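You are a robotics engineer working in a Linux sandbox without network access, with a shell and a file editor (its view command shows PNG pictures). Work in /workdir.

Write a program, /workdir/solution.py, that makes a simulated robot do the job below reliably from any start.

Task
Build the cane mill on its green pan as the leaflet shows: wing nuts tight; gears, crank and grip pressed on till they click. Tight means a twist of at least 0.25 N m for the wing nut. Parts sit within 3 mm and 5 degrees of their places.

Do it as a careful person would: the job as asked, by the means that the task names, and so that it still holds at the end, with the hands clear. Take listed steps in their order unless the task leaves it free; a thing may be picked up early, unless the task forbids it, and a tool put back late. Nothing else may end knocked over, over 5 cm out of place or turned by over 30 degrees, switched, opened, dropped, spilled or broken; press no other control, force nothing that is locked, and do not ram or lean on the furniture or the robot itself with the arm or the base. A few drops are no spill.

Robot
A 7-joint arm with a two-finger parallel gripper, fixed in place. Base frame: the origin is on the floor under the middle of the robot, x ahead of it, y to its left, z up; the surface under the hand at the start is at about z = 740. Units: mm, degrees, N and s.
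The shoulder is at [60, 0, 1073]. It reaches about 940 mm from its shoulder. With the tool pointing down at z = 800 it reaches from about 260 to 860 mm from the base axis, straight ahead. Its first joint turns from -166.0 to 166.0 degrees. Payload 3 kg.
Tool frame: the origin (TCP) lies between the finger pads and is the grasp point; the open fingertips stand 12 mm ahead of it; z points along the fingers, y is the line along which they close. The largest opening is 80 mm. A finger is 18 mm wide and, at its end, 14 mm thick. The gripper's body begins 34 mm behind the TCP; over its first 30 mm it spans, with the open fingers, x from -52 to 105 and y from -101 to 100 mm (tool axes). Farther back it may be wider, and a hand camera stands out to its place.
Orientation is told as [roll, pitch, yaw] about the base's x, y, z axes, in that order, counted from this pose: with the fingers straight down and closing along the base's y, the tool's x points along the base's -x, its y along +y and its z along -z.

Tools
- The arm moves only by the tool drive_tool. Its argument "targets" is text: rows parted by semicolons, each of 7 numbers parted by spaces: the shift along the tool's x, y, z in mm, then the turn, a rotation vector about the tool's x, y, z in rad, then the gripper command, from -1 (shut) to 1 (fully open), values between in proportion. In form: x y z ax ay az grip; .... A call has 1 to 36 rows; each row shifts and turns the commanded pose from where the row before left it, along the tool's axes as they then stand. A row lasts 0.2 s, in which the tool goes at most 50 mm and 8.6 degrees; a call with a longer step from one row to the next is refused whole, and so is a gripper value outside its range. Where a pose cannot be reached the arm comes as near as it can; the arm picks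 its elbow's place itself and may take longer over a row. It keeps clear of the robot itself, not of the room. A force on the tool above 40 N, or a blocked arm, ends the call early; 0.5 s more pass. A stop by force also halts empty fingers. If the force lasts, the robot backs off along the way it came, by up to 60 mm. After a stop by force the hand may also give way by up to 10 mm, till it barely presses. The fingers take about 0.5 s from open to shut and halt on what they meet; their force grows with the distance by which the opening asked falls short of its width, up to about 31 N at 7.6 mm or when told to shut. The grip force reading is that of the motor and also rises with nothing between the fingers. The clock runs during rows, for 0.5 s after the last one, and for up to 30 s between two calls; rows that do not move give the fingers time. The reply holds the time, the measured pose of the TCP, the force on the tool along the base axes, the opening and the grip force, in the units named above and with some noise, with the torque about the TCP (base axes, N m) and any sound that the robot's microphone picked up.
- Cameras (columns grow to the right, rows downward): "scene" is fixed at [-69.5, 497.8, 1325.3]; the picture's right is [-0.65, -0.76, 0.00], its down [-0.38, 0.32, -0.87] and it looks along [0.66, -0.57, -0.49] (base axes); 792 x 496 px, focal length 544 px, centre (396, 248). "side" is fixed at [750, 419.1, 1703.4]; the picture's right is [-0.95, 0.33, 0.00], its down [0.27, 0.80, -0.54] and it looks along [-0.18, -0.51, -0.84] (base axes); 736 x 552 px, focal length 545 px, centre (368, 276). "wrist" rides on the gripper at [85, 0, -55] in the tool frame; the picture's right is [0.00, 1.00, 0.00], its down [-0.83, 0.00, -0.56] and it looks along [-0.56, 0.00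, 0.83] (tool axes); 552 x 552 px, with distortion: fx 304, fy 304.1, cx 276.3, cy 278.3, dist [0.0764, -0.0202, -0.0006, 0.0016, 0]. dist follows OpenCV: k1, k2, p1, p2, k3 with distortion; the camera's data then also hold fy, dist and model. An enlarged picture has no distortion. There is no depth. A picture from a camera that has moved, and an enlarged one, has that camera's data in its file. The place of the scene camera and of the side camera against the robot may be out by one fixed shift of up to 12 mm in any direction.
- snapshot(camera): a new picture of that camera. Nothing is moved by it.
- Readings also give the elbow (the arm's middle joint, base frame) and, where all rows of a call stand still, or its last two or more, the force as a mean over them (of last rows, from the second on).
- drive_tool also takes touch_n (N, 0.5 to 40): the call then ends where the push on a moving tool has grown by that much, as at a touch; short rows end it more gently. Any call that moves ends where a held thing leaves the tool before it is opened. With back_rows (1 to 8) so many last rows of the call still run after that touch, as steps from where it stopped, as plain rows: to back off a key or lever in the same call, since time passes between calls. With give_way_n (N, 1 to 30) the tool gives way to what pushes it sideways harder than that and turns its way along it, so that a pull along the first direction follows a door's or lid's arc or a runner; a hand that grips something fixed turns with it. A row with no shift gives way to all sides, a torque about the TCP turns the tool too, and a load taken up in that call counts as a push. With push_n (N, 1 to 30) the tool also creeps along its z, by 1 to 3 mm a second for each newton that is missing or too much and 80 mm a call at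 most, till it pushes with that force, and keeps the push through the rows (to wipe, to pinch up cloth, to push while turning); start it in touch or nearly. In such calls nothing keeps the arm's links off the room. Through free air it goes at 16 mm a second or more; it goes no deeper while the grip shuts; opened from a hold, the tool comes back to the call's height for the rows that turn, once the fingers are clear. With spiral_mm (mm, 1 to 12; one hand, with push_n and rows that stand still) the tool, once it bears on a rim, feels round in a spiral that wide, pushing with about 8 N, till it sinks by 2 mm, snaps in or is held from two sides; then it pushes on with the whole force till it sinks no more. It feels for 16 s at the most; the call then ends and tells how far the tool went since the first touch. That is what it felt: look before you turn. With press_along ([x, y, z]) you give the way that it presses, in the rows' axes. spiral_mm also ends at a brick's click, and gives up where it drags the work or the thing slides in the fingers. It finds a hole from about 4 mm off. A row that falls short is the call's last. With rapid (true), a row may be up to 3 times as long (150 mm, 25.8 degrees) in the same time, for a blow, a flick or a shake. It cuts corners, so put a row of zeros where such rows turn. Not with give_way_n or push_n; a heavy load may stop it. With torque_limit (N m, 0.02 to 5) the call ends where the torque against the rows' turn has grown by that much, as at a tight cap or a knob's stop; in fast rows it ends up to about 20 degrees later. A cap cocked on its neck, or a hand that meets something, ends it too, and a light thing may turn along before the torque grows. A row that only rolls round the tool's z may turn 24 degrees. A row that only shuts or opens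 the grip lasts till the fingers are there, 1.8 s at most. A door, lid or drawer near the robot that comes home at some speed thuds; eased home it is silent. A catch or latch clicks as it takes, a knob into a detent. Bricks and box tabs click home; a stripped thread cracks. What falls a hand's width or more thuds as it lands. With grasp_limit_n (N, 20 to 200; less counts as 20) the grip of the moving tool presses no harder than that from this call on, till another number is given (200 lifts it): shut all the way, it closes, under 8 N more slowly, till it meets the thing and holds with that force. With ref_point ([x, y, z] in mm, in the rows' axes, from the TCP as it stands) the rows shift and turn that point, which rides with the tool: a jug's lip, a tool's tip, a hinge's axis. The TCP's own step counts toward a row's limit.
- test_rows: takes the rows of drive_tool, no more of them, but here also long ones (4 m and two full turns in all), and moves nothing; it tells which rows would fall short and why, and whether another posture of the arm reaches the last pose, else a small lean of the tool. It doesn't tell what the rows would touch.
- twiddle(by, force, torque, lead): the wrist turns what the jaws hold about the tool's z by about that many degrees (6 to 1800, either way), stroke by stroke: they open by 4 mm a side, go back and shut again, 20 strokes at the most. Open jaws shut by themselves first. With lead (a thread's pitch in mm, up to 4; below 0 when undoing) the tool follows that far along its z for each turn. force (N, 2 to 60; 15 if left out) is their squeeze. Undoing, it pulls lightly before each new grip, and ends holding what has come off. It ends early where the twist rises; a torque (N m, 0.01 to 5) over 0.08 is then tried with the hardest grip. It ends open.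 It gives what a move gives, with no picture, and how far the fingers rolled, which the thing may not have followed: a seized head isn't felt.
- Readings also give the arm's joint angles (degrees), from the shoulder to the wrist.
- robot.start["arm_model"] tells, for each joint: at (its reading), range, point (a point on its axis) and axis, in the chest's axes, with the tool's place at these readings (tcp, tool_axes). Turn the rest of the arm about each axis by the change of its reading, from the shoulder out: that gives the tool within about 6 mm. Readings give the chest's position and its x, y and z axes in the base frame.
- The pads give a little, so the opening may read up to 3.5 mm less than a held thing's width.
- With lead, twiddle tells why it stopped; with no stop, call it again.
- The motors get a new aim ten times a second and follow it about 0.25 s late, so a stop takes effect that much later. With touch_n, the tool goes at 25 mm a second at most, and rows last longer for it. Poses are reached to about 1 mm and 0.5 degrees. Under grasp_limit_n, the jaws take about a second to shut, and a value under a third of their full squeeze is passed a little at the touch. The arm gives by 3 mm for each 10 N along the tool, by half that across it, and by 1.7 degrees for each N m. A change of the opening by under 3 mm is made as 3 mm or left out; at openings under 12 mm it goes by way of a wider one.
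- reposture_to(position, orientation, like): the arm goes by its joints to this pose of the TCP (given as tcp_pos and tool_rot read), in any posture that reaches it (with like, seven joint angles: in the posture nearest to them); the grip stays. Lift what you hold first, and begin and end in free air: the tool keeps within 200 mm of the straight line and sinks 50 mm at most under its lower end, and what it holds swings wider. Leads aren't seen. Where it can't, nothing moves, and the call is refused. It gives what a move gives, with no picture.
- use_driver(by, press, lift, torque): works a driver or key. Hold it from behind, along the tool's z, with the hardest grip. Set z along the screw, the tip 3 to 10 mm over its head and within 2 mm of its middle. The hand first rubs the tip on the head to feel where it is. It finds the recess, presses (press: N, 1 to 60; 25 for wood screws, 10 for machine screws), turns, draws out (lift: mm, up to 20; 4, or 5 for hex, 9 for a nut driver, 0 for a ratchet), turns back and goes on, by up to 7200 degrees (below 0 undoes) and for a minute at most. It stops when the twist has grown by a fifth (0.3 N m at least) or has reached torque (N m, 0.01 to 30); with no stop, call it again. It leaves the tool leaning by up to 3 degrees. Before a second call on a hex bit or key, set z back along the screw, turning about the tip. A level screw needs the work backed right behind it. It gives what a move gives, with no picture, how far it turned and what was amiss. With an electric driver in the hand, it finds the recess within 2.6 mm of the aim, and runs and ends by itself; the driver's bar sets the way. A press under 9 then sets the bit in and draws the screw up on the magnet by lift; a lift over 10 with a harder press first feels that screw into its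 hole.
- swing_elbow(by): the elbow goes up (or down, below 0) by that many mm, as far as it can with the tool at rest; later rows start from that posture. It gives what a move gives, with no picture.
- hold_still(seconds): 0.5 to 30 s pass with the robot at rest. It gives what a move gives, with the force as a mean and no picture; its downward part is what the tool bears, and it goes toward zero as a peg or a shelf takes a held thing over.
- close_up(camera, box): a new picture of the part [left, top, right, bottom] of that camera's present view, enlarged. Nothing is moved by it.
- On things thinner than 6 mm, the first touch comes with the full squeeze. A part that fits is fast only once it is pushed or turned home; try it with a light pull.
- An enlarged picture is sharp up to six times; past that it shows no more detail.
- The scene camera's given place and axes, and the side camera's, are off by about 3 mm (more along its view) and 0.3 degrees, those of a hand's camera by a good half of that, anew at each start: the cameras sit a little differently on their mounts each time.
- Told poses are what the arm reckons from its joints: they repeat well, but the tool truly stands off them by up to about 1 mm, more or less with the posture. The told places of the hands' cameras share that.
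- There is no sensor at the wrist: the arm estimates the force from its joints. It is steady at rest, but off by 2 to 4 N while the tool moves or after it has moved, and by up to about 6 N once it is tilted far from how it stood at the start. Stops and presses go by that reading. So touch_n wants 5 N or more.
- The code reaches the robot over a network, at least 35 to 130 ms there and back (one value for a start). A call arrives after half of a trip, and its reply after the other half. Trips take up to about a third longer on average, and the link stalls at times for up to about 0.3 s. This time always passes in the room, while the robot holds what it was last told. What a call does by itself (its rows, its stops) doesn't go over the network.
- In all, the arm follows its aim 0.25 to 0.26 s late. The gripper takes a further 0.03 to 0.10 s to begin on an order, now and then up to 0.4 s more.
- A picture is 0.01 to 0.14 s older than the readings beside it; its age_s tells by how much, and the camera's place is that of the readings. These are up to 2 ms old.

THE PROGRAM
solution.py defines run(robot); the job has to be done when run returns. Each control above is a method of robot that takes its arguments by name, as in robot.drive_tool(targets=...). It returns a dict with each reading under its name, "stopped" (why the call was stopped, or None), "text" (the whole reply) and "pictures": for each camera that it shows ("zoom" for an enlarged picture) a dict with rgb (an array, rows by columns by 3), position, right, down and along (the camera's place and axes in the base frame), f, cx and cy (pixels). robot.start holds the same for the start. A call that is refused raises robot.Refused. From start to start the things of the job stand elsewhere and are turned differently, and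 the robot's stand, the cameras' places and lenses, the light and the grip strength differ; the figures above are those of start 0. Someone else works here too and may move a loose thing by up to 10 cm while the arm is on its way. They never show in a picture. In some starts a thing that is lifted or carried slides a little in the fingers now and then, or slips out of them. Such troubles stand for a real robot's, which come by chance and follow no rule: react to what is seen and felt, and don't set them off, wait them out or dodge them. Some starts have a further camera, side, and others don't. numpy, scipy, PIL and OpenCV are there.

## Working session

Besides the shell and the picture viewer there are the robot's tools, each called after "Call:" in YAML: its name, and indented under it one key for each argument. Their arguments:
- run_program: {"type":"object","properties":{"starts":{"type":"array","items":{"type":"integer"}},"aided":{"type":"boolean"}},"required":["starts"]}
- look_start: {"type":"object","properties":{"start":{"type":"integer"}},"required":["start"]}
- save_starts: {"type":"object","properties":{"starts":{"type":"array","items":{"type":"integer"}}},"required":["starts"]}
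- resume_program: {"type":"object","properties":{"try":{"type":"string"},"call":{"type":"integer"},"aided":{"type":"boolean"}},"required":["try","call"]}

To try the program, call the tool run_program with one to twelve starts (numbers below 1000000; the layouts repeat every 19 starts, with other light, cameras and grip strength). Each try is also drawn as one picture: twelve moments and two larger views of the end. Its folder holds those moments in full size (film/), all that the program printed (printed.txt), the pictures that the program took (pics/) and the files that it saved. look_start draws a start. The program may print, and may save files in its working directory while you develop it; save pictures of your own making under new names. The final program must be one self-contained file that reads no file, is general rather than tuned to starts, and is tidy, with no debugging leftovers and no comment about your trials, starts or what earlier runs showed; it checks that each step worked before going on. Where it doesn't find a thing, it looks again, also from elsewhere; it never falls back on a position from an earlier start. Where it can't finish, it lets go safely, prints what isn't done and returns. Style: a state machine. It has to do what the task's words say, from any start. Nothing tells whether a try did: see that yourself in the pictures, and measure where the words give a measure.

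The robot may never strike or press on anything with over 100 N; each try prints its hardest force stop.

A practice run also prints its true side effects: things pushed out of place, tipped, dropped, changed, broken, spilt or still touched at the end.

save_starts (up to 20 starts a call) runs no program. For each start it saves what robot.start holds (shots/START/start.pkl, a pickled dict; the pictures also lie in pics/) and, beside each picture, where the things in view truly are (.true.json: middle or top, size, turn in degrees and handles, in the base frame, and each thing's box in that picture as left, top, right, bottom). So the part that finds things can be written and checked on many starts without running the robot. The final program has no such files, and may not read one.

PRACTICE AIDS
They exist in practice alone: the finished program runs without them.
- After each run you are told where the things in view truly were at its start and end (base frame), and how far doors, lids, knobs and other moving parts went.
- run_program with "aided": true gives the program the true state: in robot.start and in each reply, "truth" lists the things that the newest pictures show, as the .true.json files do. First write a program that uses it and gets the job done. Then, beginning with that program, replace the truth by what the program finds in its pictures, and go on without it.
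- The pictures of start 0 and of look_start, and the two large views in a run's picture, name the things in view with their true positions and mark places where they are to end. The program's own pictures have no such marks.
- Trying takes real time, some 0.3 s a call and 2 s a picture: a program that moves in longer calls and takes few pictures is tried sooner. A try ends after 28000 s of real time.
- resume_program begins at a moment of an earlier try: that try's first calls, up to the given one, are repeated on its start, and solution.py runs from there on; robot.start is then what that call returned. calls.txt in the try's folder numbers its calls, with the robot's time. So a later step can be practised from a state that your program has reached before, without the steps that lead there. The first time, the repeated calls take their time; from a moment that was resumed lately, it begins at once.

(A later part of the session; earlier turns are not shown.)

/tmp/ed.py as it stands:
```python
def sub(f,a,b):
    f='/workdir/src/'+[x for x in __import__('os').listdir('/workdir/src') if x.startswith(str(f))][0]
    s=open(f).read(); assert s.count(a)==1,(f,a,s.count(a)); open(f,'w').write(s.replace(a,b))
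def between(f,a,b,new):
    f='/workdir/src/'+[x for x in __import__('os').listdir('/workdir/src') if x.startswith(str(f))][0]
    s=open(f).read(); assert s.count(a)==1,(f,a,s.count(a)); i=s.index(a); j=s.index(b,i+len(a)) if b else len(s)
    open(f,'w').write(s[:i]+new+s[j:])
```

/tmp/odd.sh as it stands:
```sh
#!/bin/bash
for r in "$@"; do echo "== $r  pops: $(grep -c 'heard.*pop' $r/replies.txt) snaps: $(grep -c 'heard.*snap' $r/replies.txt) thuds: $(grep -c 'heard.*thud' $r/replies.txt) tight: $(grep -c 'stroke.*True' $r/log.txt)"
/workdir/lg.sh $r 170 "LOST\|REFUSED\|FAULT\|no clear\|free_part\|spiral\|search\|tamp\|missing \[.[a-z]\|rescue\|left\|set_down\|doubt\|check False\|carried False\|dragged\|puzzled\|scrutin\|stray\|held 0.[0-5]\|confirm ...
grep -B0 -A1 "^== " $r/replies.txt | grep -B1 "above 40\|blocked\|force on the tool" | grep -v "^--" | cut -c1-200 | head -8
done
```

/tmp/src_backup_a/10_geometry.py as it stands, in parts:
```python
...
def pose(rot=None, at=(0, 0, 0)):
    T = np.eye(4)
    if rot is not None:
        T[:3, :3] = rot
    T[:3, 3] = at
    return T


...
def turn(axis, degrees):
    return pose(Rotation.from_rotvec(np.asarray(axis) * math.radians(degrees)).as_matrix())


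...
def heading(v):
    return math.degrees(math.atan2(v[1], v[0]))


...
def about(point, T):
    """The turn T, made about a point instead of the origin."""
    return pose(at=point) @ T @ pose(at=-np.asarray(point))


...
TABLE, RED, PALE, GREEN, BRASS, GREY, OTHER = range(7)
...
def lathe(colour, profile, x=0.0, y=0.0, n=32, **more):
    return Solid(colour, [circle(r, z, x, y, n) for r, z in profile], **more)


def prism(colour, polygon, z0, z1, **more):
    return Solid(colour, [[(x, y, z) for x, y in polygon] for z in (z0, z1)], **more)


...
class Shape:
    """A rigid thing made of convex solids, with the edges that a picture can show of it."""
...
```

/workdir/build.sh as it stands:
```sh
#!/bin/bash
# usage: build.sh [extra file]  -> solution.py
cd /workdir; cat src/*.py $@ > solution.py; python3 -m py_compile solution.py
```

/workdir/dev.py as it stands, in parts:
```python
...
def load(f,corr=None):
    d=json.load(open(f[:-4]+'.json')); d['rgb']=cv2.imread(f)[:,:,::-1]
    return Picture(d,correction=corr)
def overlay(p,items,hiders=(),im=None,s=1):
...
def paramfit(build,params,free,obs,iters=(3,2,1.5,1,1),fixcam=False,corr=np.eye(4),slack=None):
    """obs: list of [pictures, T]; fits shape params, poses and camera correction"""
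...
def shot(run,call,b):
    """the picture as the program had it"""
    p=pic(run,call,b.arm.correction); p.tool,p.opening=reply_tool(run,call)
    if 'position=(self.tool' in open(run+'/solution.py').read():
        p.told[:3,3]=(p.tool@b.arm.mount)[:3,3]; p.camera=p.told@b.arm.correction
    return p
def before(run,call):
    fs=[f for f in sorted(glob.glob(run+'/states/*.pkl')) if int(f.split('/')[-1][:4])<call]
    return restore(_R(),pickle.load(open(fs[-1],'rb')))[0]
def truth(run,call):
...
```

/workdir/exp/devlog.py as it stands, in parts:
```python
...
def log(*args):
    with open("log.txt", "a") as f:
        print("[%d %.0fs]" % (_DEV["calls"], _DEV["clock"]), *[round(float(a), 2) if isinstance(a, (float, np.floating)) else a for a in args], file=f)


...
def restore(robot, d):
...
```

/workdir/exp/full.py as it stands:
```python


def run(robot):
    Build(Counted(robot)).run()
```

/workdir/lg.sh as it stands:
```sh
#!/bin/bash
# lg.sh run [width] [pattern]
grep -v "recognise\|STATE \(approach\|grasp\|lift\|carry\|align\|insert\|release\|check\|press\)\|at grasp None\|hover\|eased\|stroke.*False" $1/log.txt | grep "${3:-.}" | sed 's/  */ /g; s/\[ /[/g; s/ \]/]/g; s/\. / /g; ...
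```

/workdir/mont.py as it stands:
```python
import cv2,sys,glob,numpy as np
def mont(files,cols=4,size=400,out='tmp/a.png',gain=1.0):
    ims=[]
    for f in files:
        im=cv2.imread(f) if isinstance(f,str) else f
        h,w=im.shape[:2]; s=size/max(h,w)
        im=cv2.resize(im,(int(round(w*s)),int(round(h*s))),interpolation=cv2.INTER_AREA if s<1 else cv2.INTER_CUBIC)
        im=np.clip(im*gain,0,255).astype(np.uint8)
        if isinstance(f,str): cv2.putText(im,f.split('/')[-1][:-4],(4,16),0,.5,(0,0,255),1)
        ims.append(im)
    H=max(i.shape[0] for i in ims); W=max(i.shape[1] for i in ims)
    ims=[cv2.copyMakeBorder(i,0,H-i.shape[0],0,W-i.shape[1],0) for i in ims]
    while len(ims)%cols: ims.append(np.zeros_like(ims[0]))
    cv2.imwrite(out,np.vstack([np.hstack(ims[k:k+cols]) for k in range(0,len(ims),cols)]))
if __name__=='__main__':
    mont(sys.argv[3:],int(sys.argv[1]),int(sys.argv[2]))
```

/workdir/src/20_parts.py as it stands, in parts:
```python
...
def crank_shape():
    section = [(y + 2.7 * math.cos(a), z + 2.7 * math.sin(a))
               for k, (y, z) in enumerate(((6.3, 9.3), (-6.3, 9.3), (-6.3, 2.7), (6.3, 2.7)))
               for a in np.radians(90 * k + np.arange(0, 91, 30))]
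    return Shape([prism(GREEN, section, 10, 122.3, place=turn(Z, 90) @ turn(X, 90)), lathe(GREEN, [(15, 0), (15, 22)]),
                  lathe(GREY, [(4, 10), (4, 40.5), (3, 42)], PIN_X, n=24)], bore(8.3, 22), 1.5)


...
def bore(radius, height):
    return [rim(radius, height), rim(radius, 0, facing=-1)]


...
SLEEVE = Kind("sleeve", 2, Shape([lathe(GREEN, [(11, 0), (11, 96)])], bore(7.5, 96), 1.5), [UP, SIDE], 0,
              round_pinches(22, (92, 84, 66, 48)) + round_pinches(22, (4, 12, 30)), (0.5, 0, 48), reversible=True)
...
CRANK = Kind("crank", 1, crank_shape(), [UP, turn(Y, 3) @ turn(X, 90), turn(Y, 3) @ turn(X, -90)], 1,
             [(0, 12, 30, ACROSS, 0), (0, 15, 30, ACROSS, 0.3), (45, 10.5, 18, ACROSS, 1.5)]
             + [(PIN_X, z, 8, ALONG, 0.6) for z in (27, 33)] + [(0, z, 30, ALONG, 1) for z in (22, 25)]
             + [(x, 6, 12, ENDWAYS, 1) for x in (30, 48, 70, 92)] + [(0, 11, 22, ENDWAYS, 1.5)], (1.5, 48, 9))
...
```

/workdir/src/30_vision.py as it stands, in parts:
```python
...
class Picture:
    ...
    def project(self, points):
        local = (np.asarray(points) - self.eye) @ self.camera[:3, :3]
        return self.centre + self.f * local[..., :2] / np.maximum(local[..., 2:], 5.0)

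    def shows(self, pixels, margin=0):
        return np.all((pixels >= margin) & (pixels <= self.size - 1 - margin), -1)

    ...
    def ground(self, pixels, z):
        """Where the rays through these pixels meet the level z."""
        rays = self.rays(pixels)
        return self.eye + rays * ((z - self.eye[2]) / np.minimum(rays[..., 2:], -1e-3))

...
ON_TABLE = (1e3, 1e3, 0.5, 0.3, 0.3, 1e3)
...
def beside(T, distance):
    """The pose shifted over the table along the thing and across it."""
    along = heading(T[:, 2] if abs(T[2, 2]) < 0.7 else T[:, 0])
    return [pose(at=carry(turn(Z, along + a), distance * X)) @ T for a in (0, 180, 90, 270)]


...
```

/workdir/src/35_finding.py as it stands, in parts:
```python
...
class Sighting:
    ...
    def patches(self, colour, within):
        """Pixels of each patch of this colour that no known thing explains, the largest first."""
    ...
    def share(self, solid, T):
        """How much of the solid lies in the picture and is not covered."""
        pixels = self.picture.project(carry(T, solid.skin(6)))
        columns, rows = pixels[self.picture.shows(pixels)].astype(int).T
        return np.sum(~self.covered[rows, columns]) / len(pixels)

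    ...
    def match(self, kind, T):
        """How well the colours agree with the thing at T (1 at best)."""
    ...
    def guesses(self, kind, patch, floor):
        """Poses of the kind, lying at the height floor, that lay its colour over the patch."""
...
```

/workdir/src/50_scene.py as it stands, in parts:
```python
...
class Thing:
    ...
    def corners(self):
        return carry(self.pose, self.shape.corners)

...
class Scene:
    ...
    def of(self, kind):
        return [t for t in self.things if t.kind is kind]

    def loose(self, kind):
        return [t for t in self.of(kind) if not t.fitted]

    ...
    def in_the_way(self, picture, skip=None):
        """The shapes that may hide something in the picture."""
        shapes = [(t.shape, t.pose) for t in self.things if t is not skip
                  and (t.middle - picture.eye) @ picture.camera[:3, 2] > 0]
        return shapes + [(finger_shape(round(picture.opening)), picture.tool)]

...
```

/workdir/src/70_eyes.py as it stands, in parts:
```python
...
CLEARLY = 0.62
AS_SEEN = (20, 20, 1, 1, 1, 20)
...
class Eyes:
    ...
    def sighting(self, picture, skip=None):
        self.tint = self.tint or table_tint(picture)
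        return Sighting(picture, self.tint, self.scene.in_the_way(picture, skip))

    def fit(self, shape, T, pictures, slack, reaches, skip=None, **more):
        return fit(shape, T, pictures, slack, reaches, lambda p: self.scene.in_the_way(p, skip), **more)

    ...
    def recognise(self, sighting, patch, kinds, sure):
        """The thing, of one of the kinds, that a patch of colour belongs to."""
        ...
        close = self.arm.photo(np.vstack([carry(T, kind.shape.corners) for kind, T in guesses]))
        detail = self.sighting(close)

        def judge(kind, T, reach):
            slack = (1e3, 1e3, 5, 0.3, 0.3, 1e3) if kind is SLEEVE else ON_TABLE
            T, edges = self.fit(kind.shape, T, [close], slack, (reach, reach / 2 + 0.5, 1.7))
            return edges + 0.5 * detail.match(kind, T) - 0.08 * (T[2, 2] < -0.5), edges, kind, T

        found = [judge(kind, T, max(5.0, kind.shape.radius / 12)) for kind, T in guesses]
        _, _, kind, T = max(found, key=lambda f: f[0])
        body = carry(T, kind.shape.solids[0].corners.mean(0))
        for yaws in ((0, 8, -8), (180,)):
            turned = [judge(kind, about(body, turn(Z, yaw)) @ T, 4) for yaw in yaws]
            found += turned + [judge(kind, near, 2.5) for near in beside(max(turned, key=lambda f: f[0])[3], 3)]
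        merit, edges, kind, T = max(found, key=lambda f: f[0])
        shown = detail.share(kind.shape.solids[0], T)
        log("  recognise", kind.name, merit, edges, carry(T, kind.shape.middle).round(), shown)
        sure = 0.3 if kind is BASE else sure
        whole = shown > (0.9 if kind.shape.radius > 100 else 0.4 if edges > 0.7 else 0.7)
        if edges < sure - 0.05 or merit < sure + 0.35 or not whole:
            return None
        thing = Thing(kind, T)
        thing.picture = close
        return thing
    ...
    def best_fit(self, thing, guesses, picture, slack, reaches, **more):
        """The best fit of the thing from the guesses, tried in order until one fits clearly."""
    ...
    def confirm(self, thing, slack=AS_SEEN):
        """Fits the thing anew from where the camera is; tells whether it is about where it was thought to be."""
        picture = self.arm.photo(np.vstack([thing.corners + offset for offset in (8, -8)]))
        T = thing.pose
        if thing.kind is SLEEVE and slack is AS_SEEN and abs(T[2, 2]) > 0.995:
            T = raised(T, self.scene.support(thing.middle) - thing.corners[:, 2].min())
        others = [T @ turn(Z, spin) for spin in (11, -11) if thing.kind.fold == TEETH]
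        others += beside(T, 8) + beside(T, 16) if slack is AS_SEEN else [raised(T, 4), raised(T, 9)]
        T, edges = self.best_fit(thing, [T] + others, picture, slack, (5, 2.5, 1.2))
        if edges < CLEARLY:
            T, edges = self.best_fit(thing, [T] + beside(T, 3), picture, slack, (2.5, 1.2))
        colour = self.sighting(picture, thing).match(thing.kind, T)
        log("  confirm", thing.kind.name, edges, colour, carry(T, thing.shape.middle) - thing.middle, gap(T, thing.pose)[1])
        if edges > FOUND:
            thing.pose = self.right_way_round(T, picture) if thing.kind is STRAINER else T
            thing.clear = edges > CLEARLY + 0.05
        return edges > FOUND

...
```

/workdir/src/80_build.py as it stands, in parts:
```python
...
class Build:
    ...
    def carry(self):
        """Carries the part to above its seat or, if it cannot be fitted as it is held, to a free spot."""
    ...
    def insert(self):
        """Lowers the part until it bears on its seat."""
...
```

```bash
cd /workdir; s(){ echo "== $1"; ./lg.sh runs/$1 150 | grep -v posture | awk -F'[][]' -v A=$2 -v B=$3 '$2>=A && $2<=B' | grep -v STATE | sed "s/; the commanded pose is now the measured one//"; }; s 029_start31 719 790; s 029_start25 208 235; s 029_start26 520 540; cat /tmp/v.py
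```

```text
== 029_start31
[719] recover crank
[719] LOST stopped in row 7: the held thing left the tool 0.0 [422.3 -378.5 794.1]
[721] search crank
[724] doubt 3 [428.1 -372.4 754.6]
[727] missing []
[727] choose crank
[729] confirm crank 0.44 0.4 [3.7 3.6 -0.4] 0.12
[731] confirm crank 0.32 0.36 [-1.1 -1.6 -0.3] 0.28
[731] search crank
[735] doubt 3 [427.9 -371.9 754.6]
[738] missing []
[738] choose crank
[740] confirm crank 0.44 0.4 [3.2 3.7 -0.4] 0.05
[742] confirm crank 0.36 0.29 [0.5 -0.2 -0.5] 0.3
[742] search crank
[745] doubt 3 [427.9 -372.1 754.6]
[754] puzzled crank 0.68 [423.4 -375.3 761.3] 0.67 3 [431.7 -368.4 739.6]
[754] missing []
[754] choose crank
[756] confirm crank 0.91 0.9 [-0.1 -0.2 -0.2] 0.15
[757] move 1.02 True grasp at [0 0 25] w 30 tilt [0.5] at [423.3 -375.5 761.1]
[761] confirm crank 0.85 0.89 [0.8 -0.7 -1.5] 1.56
[764] width 29.8 30 31.8 [-1.7 0.1 0.8]
[766] held 0.92 [-0.2 -1 0.4] [0.3 -0.1 0.1]
[770] carried True True tilt [0.5] 29.8 None
[771] held 0.91 [0 -0.1 0] [0 -0.1 0]
[776] held 0.9 [-0.3 0 -0.4] [-0.2 0.2 -0.3]
[776] inserted None 0.46 1.22 0.27 [-1 1.2 5.4] [-0.2 0.1 0.2] []
[777] pressed 18 None False [-1.4 0.6 15.4] 1.02
[778] pressed 23 None False [-2 1.3 20.6] 0.52
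[779] pressed 27 None True [-3.8 1.2 24.4] -0.58
[783] confirm crank 0.91 0.9 [0.5 -2.3 -1.2] 1.26
[783] check True 1.92 -0.06 1.24 True
[783] begin_step crank
[783] locate_seat grip
[785] confirm crank 0.83 0.0 [-1.2 0 -1] 0.69
[785] shaft [1.8 -1]
[785] choose grip
[788] confirm grip 0.91 0.99 [-0.6 1.4 -0.3] 0.08
[789] move 8.48 False grasp at [-2.9 0 48.2] w 29.5 tilt [17.2] at [627.6 -546.4 753.5]
== 029_start25
[209] confirm sleeve 0.92 0.0 [-0.5 0.4 0.7] 0.19
[209] check True 0.63 0.74 0.17 False
[209] begin_step sleeve
[209] locate_seat sleeve
[209] choose sleeve
[213] confirm sleeve 0.47 0.0 [-0.5 -1.6 9.9] 1.64
[221] scrutinised sleeve 0.32 0.53 (np.float64(12.618987908756845), 2.823804776690167)
[221] move 1.25 True grasp at [0 0 95] w 22 tilt [0.2] at [558.8 394.4 809.7]
[224] confirm sleeve 0.95 0.94 [0.1 0.4 -12] 0.63
[224] choose sleeve
[226] confirm sleeve 0.89 0.0 [-0.4 0.7 0] 1.31
[227] move 1.25 True grasp at [0 0 95] w 22 tilt [0.2] at [558.5 395.5 797.8]
[231] confirm sleeve 0.95 0.95 [-0.1 -0.6 0] 0.62
[234] width 21.0 22 38.4 [-0.3 -1 -1]
== 029_start26
[520] confirm steel gear 0.85 0.0 [-0.1 -0.8 0.3] 0.76
[520] check True 0.77 0.28 0.07 True
[520] begin_step steel gear
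[520] locate_seat steel gear
[522] confirm brass gear 0.79 0.0 [0.6 -0.2 0] 0.21
[524] confirm side roller 0.92 0.0 [0.6 -0.4 -0.3] 0.33
[524] shaft [0.1 0.2]
[524] choose steel gear
[527] confirm steel gear 0.4 0.94 [0.4 -2.4 -0.1] 0.19
[530] confirm steel gear 0.21 0.63 [1.3 -1 0] 9.58
[530] search steel gear
[533] missing []
[533] choose steel gear
[535] confirm steel gear 0.86 1.0 [0.4 -0.5 0.2] 0.1
[536] move 1.11 True grasp at [0.3 -0.2 25.5] w 26 tilt [7.7] at [376.6 -65.5 753.5]
[539] confirm steel gear 0.77 0.88 [-0.5 -0.1 0] 0.05
import sys; sys.path.insert(0,'/workdir')
from dev import *
run=glob.glob('runs/%03d_*start%s'%(int(sys.argv[1].split(':')[0]),(sys.argv[1].split(':')+['*'])[1]))[0]
size=int(sys.argv[2]); calls=[int(c) for c in sys.argv[3:]]
ims=[]
for c in calls:
    im=pic(run,c).rgb[:,:,::-1].copy(); cv2.putText(im,str(c),(5,30),0,1,(0,0,255),2); ims.append(im)
mont(ims,min(len(ims),1900//size),size)
```

```bash
cd /workdir; ./lg.sh runs/029_start31 150 | awk -F'[][]' '$2>=721 && $2<=754' | grep -v posture | grep recog; grep recognise runs/029_start31/log.txt | awk -F'[][]' '$2>=721 && $2<=754'; grep recognise runs/029_start26/log.txt | grep "steel"; cat > /tmp/o1.py <<'EOF'
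import sys; sys.path.insert(0,'/tmp'); from c import *
ims=[]
for run,calls in (('runs/029_start31',(729,731,756)),('runs/029_start25',(213,)),('runs/029_start26',(527,535))):
    for c in calls:
        b=before(run,c); p=shot(run,c,b)
        fs=[f for f in sorted(glob.glob(run+'/states/*.pkl')) if int(f.split('/')[-1][:4])>=c]
        things=[t for t in b.scene.things if not t.fitted and p.shows(p.project(t.middle))]
        im=overlay(p,[(t.shape,t.pose) for t in things]); cv2.putText(im,'%s %d'%(run[5:],c),(5,30),0,1,(0,0,255),2); ims.append(im)
mont(ims,3,600)
EOF
python3 /tmp/o1.py
```

```text
[724 1047s]   recognise crank 0.67 0.32 [ 434. -384.  752.] 1.0
[727 1049s]   recognise crank 1.03 0.6 [ 403. -396.  761.] 0.95
[735 1058s]   recognise crank 0.73 0.33 [ 426. -376.  761.] 1.0
[738 1060s]   recognise crank 1.06 0.63 [ 404. -396.  761.] 0.94
[745 1070s]   recognise crank 0.74 0.37 [ 425. -374.  761.] 1.0
[748 1072s]   recognise crank 0.73 0.33 [ 399. -383.  752.] 0.99
[15 6s]   recognise steel gear 1.23 0.77 [ 358. -198.  753.] 1.0
[16 6s]   recognise steel gear 0.96 0.55 [376. -65. 752.] 1.0
[533 784s]   recognise steel gear 1.35 0.85 [376. -65. 753.] 1.0
```

View /workdir/tmp/a.png

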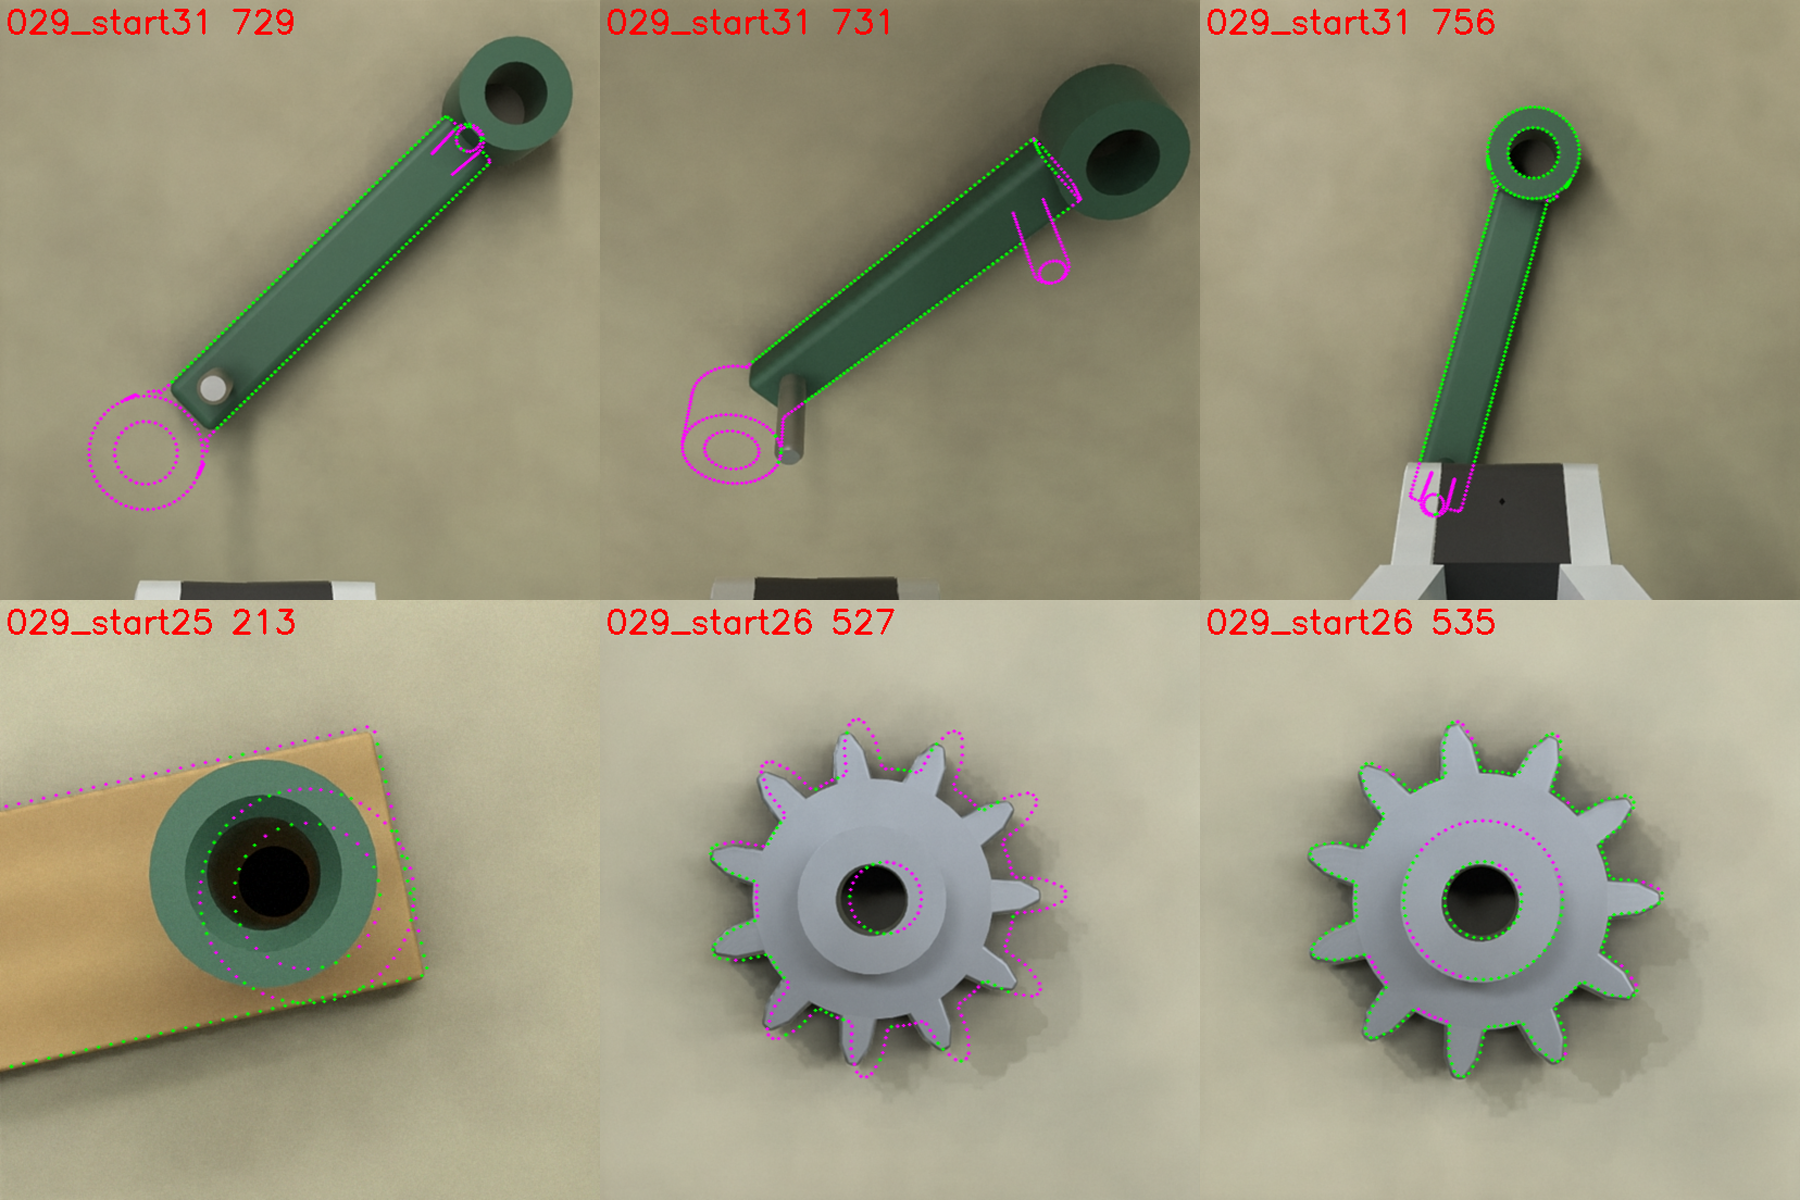

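```bash
cd /workdir; cat > /tmp/o2.py <<'EOF'
import sys; sys.path.insert(0,'/tmp'); from c import *
run='runs/029_start31'
Ttrue=before(run,760).thing.pose
ims=[]
for c in (723,724,726,727,734,735):
    b=before(run,c)
    try: p=shot(run,c,b)
    except ValueError: print('no',c); continue
    H=b.scene.in_the_way(p)
    T,e=fit(CRANK.shape,Ttrue,[p],ON_TABLE,(4,2.5,1.7),lambda p:H)
    s=b.eyes.sighting(p)
    print(c,e,s.match(CRANK,T),s.share(CRANK.shape.solids[0],T))
    im=overlay(p,[(CRANK.shape,T)],H); cv2.putText(im,'%d %.2f'%(c,e),(5,30),0,1,(0,0,255),2); ims.append(im)
    if c in (723,726,734):
        pt=s.patches(GREEN,True)
        for G in s.guesses(CRANK,pt[0],b.scene.floor): print('   ',carry(G,CRANK.shape.middle).round(),round(heading(G[:,0])),round(G[2,2],1))
print(carry(Ttrue,CRANK.shape.middle),heading(Ttrue[:,0]))
mont(ims,3,600)
EOF
python3 /tmp/o2.py
```

```text
723 0.48171049827856405 0.7887861728668213 1.0
    [ 493. -808.  761.] 150 1.0
    [ 517. -801.  752.] 150 0.0
    [ 514. -709.  761.] 0 1.0
    [ 605. -746.  752.] -120 0.0
    [ 515. -821.  761.] -30 1.0
    [ 585. -709.  761.] 180 1.0
    [ 578. -719.  752.] 180 0.0
    [ 583. -784.  752.] 60 0.0
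724 0.7547480254390225 0.8601496815681458 1.0
726 0.5999757962580902 0.8364506959915161 0.9794520547945206
    [ 410. -370.  752.] -140 0.0
    [ 434. -388.  752.] -130 0.0
    [ 430. -391.  752.] 40 0.0
    [ 412. -369.  752.] 50 0.0
    [ 421. -379.  761.] -140 1.0
    [ 423. -379.  761.] 50 1.0
727 0.8074678693067612 0.8545545935630798 0.9794520547945206
734 0.49638571685639654 0.8157991170883179 1.0
    [ 261. -794.  752.] -60 0.0
    [ 272. -812.  752.] 120 0.0
    [ 508. -709.  761.] 180 1.0
    [ 538. -719.  752.] 0 0.0
    [ 499. -719.  752.] 180 0.0
    [ 535. -709.  761.] 0 1.0
    [ 249. -807.  761.] 120 1.0
    [ 337. -831.  752.] 30 0.0
735 0.8061981433944198 0.8700795769691467 1.0
[ 423.33 -375.51  761.08] -135.91039636325345
```

View /workdir/tmp/a.png

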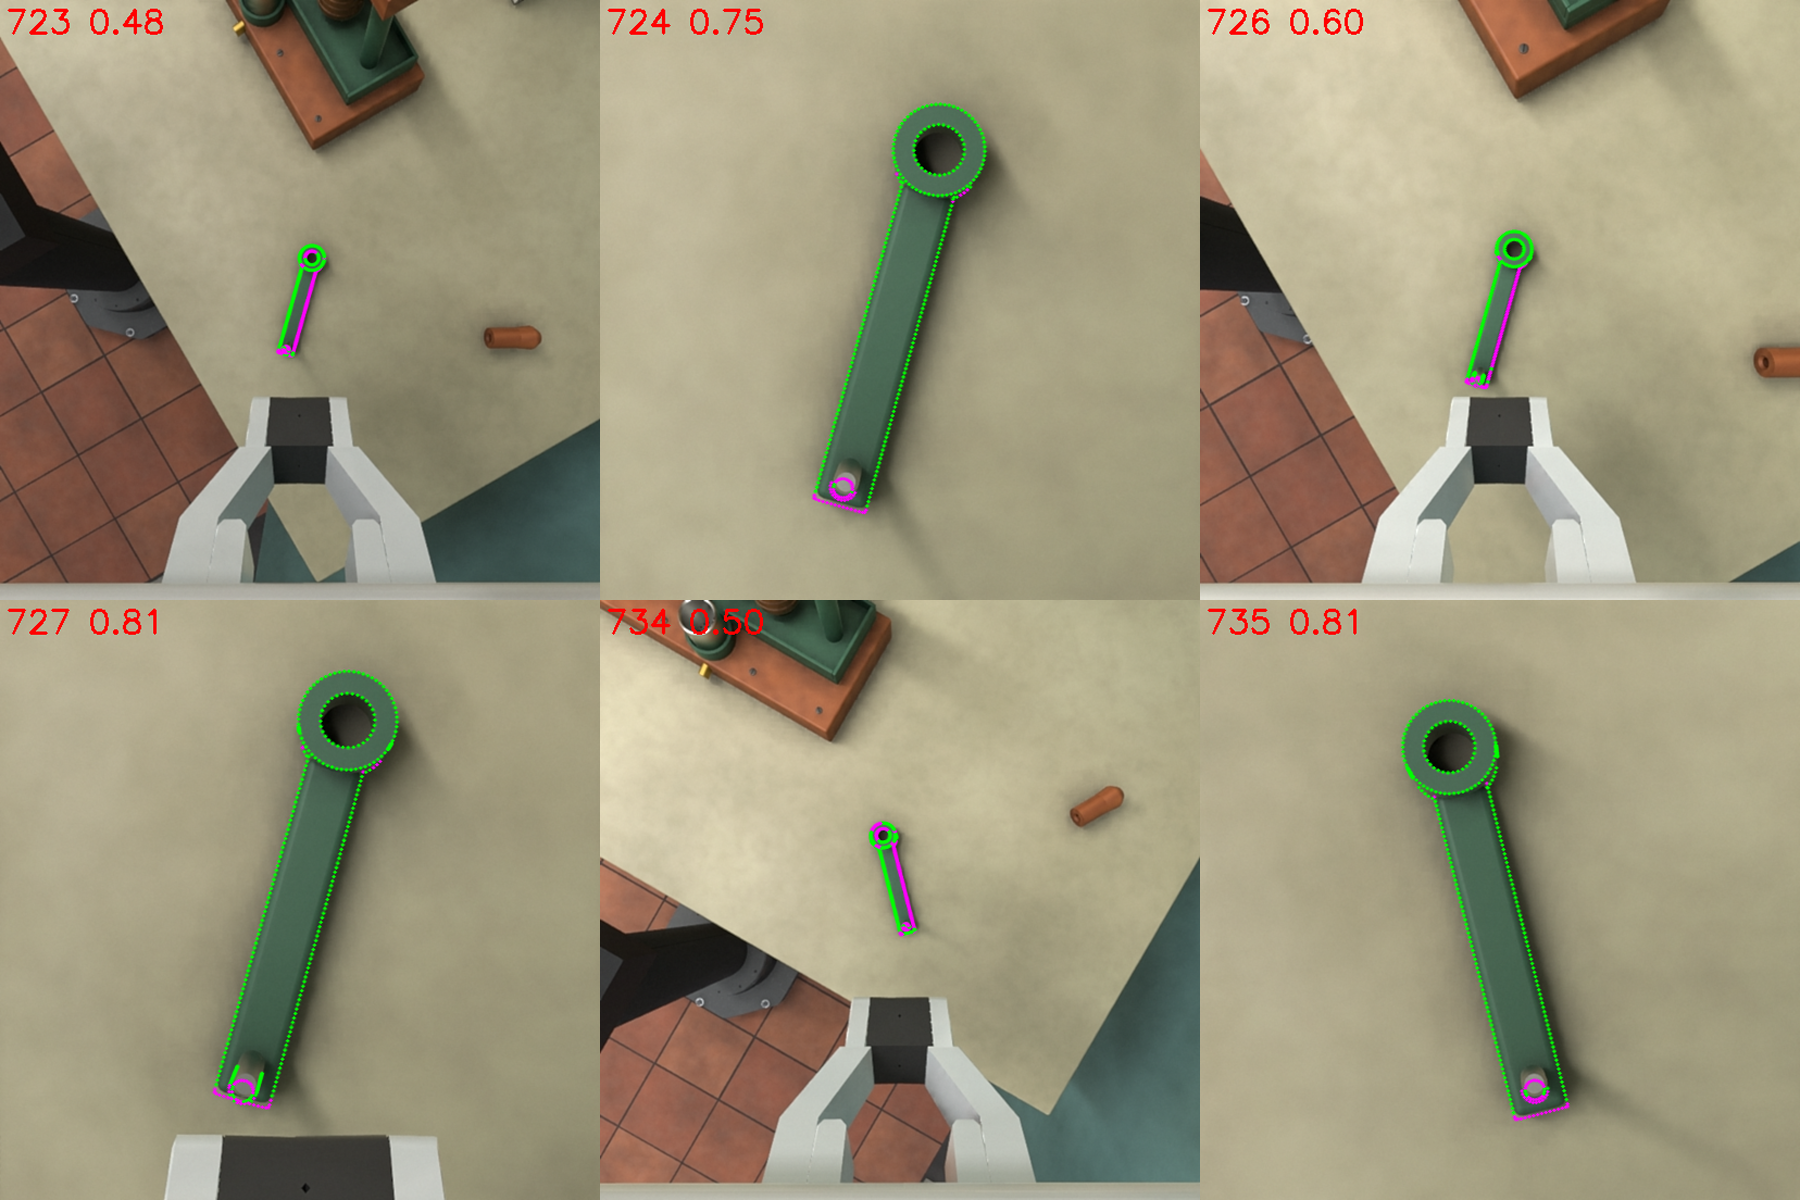

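```bash
cd /workdir; cat > /tmp/k1.py <<'EOF'
import sys; sys.path.insert(0,'/tmp'); from c import *
import re
def build(end,pin,top,w,h,hub):
    section = [(y + 2.7 * math.cos(a), z + 2.7 * math.sin(a))
               for k, (y, z) in enumerate(((w-2.7, h-2.7), (2.7-w, h-2.7), (2.7-w, 2.7), (w-2.7, 2.7)))
               for a in np.radians(90 * k + np.arange(0, 91, 30))]
    return Shape([prism(GREEN, section, 10, end, place=turn(Z, 90) @ turn(X, 90)), lathe(GREEN, [(15, 0), (15, hub)]),
                  lathe(GREY, [(4, 10), (4, top-1.5), (3, top)], pin, n=24)], bore(8.3, hub), 1.5)
P=dict(end=122.3,pin=112.,top=42.,w=9.,h=12.,hub=22.)
for run in sorted(glob.glob('runs/02[89]_start*')):
    if not os.path.exists(run+'/log.txt') if (os:=__import__('os')) else 0: continue
    O=[]
    for l in open(run+'/log.txt'):
        m=re.match(r'\[(\d+) \d+s\]\s+confirm crank ([\d.]+)',l)
        if not m or float(m[2])<.7: continue
        call=int(m[1])
        fs=[f for f in sorted(glob.glob(run+'/states/*.pkl')) if int(f.split('/')[-1][:4])>=call]
        b=restore(type('R',(),{'start':None,'Refused':Exception})(),pickle.load(open(fs[0],'rb')))[0]
        th=b.scene.of(CRANK)
        if not th: continue
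        p=shot(run,call,b); p.told=p.camera.copy()
        T,e=fit(CRANK.shape,th[0].pose,[p],AS_SEEN,(2.5,1.2))
        if e>.6: O.append([[p],T])
    par,ob,_=paramfit(build,P,['end','pin'],O,iters=(2.5,1.5,1,1),fixcam=True,slack=(20,20,.3,.5,.5,20))
    print(run,len(O),{k:round(float(par[k]),2) for k in ('end','pin')})
EOF
python3 /tmp/k1.py 2>&1 | grep -v topology
```

```text
runs/028_start19 6 {'end': 121.26, 'pin': 110.79}
runs/028_start20 4 {'end': 120.94, 'pin': 112.29}
runs/028_start21 8 {'end': 121.3, 'pin': 110.75}
runs/028_start22 6 {'end': 121.65, 'pin': 111.32}
runs/029_start23 4 {'end': 121.48, 'pin': 110.47}
runs/029_start25 6 {'end': 121.46, 'pin': 111.06}
runs/029_start26 6 {'end': 121.43, 'pin': 111.14}
runs/029_start27 6 {'end': 121.2, 'pin': 110.88}
runs/029_start28 6 {'end': 121.57, 'pin': 111.11}
runs/029_start29 6 {'end': 121.53, 'pin': 111.08}
runs/029_start31 10 {'end': 121.44, 'pin': 111.12}
```

```bash
cd /workdir; cat > /tmp/k2.py <<'EOF'
import sys; sys.path.insert(0,'/tmp'); from c import *
import re,os
def build(end,pin,top,w,h,hub,pr,hr,br,rr):
    section = [(y + rr * math.cos(a), z + rr * math.sin(a))
               for k, (y, z) in enumerate(((w-rr, h-rr), (rr-w, h-rr), (rr-w, rr), (w-rr, rr)))
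               for a in np.radians(90 * k + np.arange(0, 91, 30))]
    return Shape([prism(GREEN, section, 10, end, place=turn(Z, 90) @ turn(X, 90)), lathe(GREEN, [(hr, 0), (hr, hub)]),
                  lathe(GREY, [(pr, 10), (pr, top-1.5), (pr-1, top)], pin, n=24)], bore(br, hub), 1.5)
P=dict(end=121.4,pin=111.,top=42.,w=9.,h=12.,hub=22.,pr=4.,hr=15.,br=8.3,rr=2.7)
O=[];D=[]
for run in sorted(glob.glob('runs/02[6789]_start*')):
    if not os.path.exists(run+'/log.txt'): continue
    t={x['name']:np.array(x['centre']) for x in truth(run,10**6)}
    for l in open(run+'/log.txt'):
        m=re.match(r'\[(\d+) \d+s\]\s+confirm crank ([\d.]+)',l)
        if not m or float(m[2])<.7: continue
        call=int(m[1])
        fs=[f for f in sorted(glob.glob(run+'/states/*.pkl')) if int(f.split('/')[-1][:4])>=call]
        b=restore(type('R',(),{'start':None,'Refused':Exception})(),pickle.load(open(fs[0],'rb')))[0]
        th=b.scene.of(CRANK)
        if not th: continue
        p=shot(run,call,b); p.told=p.camera.copy()
        T,e=fit(CRANK.shape,th[0].pose,[p],AS_SEEN,(2.5,1.2))
        if e>.6: O.append([[p],T])
    if 'crank grip' in t and 'drive roller' in t: D.append(np.linalg.norm((t['crank grip']-t['drive roller'])[:2]))
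print(np.round(D,1))
O=O[::2]
par,ob,_=paramfit(build,P,['end','pin','top','w','h','hub','pr','hr','br'],O,iters=(2,1.5,1,1),fixcam=True,slack=(20,20,.3,.5,.5,20))
print(len(O),{k:round(float(v),2) for k,v in par.items()})
for sh in (CRANK.shape,build(**par)):
    print(np.mean([fit(sh,T,ps,AS_SEEN,(2.5,1.2))[1] for ps,T in O]))
EOF
python3 /tmp/k2.py 2>&1 | grep -v topology; grep -n "PIN_X" src/*.py
```

```text
[111. 111. 111. 111. 111. 112. 111. 111. 112. 111. 111. 111. 111. 111. 111. 111. 110. 111. 111. 111.]
59 {'end': 121.46, 'pin': 110.93, 'top': 42.14, 'w': 8.99, 'h': 11.84, 'hub': 21.92, 'pr': 4.06, 'hr': 15.05, 'br': 8.31, 'rr': 2.7}
0.853115249847116
0.8864895607106451
src/20_parts.py:6:BUSHING_X, STUD_X, RING_Y, PIN_X, BOARD_HEIGHT = 56.0, 125.0, -71.0, 112.0, 7.8
src/20_parts.py:71:                  lathe(GREY, [(4, 10), (4, 40.5), (3, 42)], PIN_X, n=24)], bore(8.3, 22), 1.5)
src/20_parts.py:208:             + [(PIN_X, z, 8, ALONG, 0.6) for z in (27, 33)] + [(0, z, 30, ALONG, 1) for z in (22, 25)]
src/55_steps.py:37:            crank, pressed(GRIP, (PIN_X, 0, 197.6), 30, shoulder=(0, 58), shaft=(crank, (PIN_X, 0, 42)))]
```

```bash
cd /workdir; python3 - <<'EOF'
import sys; sys.path.insert(0,'/tmp')
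from ed import *
sub('20',"-71.0, 112.0, 7.8","-71.0, 111.0, 7.8")
sub('20',"section, 10, 122.3,","section, 10, 121.5,")
between('70',"        found = [judge(kind, T, max(5.0","        shown = detail.share","""        def best(found):
            return max(found, key=lambda f: f[0])

        def turned(kind, T, yaw):
            return about(carry(T, kind.shape.solids[0].corners.mean(0)), turn(Z, yaw)) @ T

        found = [judge(kind, T, max(5.0, kind.shape.radius / 12)) for kind, T in guesses]
        _, _, kind, T = best(found)
        for yaws in ((0, 8, -8), (180,)):
            others = [judge(kind, turned(kind, T, yaw), 4) for yaw in yaws]
            found += others + [judge(kind, near, 2.5) for near in beside(best(others)[3], 3)]
        if 0.6 < best(found)[0] and best(found)[1] < CLEARLY + 0.08:
            found += [judge(kind, near, 3) for kind, T in guesses if kind is best(found)[2]
                      for yaw in (-3.5, 0, 3.5) for near in beside(turned(kind, T, yaw), 3)]
        merit, edges, kind, T = best(found)
""")
sub('70',"T, edges = self.best_fit(thing, [T] + beside(T, 3), picture, slack, (2.5, 1.2))","T, edges = self.best_fit(thing, [T] + beside(T, 3) + beside(T, 5.5), picture, slack, (2.5, 1.2))")
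EOF
cat > /tmp/o3.py <<'EOF'
import sys; sys.path.insert(0,'/tmp'); from c import *
import dev
for run,pairs,kinds,col in (('runs/029_start31',((723,724),(726,727),(734,735),(737,738),(744,745),(747,748)),[CRANK],GREEN),):
  for w,z in pairs:
    b=before(run,w); p=shot(run,w,b); b.arm.photo=lambda pts=None:shot(run,z,b)
    b.scene.things=[t for t in b.scene.things if t.kind not in kinds]
    s=b.eyes.sighting(p); pts=s.patches(col,True)
    pt=min(pts,key=lambda q:np.linalg.norm(p.ground(q.mean(0),750)[:2]-(423,-375)))
    t=time.time(); th=b.eyes.recognise(s,pt,kinds,.58); print(w,th and (th.middle,heading(th.pose[:,0])),round(time.time()-t,1))
run='runs/029_start25'; b=before(run,213); b.arm.photo=lambda pts=None:shot(run,213,b)
th=b.scene.loose(SLEEVE)[0]; print(th.middle); b.eyes.confirm(th); print(th.middle)
EOF
python3 /tmp/o3.py
```

```text
  recognise crank 1.27 0.84 [ 424. -375.  760.] 1.0
723 (array([ 424.17, -375.5 ,  760.46]), -135.7648356668995) 0.7
  recognise crank 1.3 0.87 [ 424. -376.  760.] 0.99
726 (array([ 423.67, -375.57,  760.47]), -135.7404681233106) 0.7
  recognise crank 1.31 0.88 [ 424. -375.  761.] 1.0
734 (array([ 424.16, -374.89,  760.6 ]), -135.76832942387605) 0.7
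  recognise crank 1.31 0.87 [ 424. -376.  761.] 0.98
737 (array([ 423.95, -375.88,  760.56]), -135.7538230203563) 2.5
  recognise crank 1.33 0.88 [ 424. -375.  761.] 1.0
744 (array([ 424.24, -374.94,  760.6 ]), -135.74760777571848) 0.7
  recognise crank 1.3 0.86 [ 424. -376.  760.] 0.99
747 (array([ 423.91, -375.71,  760.45]), -135.75820187430696) 0.7
[563.37 396.27 787.73]
  confirm sleeve 0.89 0.0 [-4.02 -2.66  9.91] 1.18
[559.35 393.61 797.64]
```

```bash
cd /workdir; ./build.sh exp/devlog.py exp/full.py; cat > /tmp/o.sh <<'EOF'
#!/bin/bash
cd /workdir; for r in "$@"; do [ -f $r/log.txt ] && W=5000 /tmp/odd.sh $r | sed 's/\[[0-9]*\] doubt [^|]*| //g; s/\[[0-9]*\] calibrated [^|]*| //g; s/np.float64(\([0-9]*\.[0-9]\)[0-9]*)/\1/g; s/\(\.[0-9]\)[0-9]\{3,\}/\1/g; s/confirm \([a-z ]*\) \(0\.[0-9]*\) [^|]*|/c \1 \2 |/g; s/spiral stopped[^|]*|/spiral |/g' | cut -c1-${W:-900} | grep -v '^$'; done; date
EOF
chmod +x /tmp/o.sh
```

```text
(no output)
```

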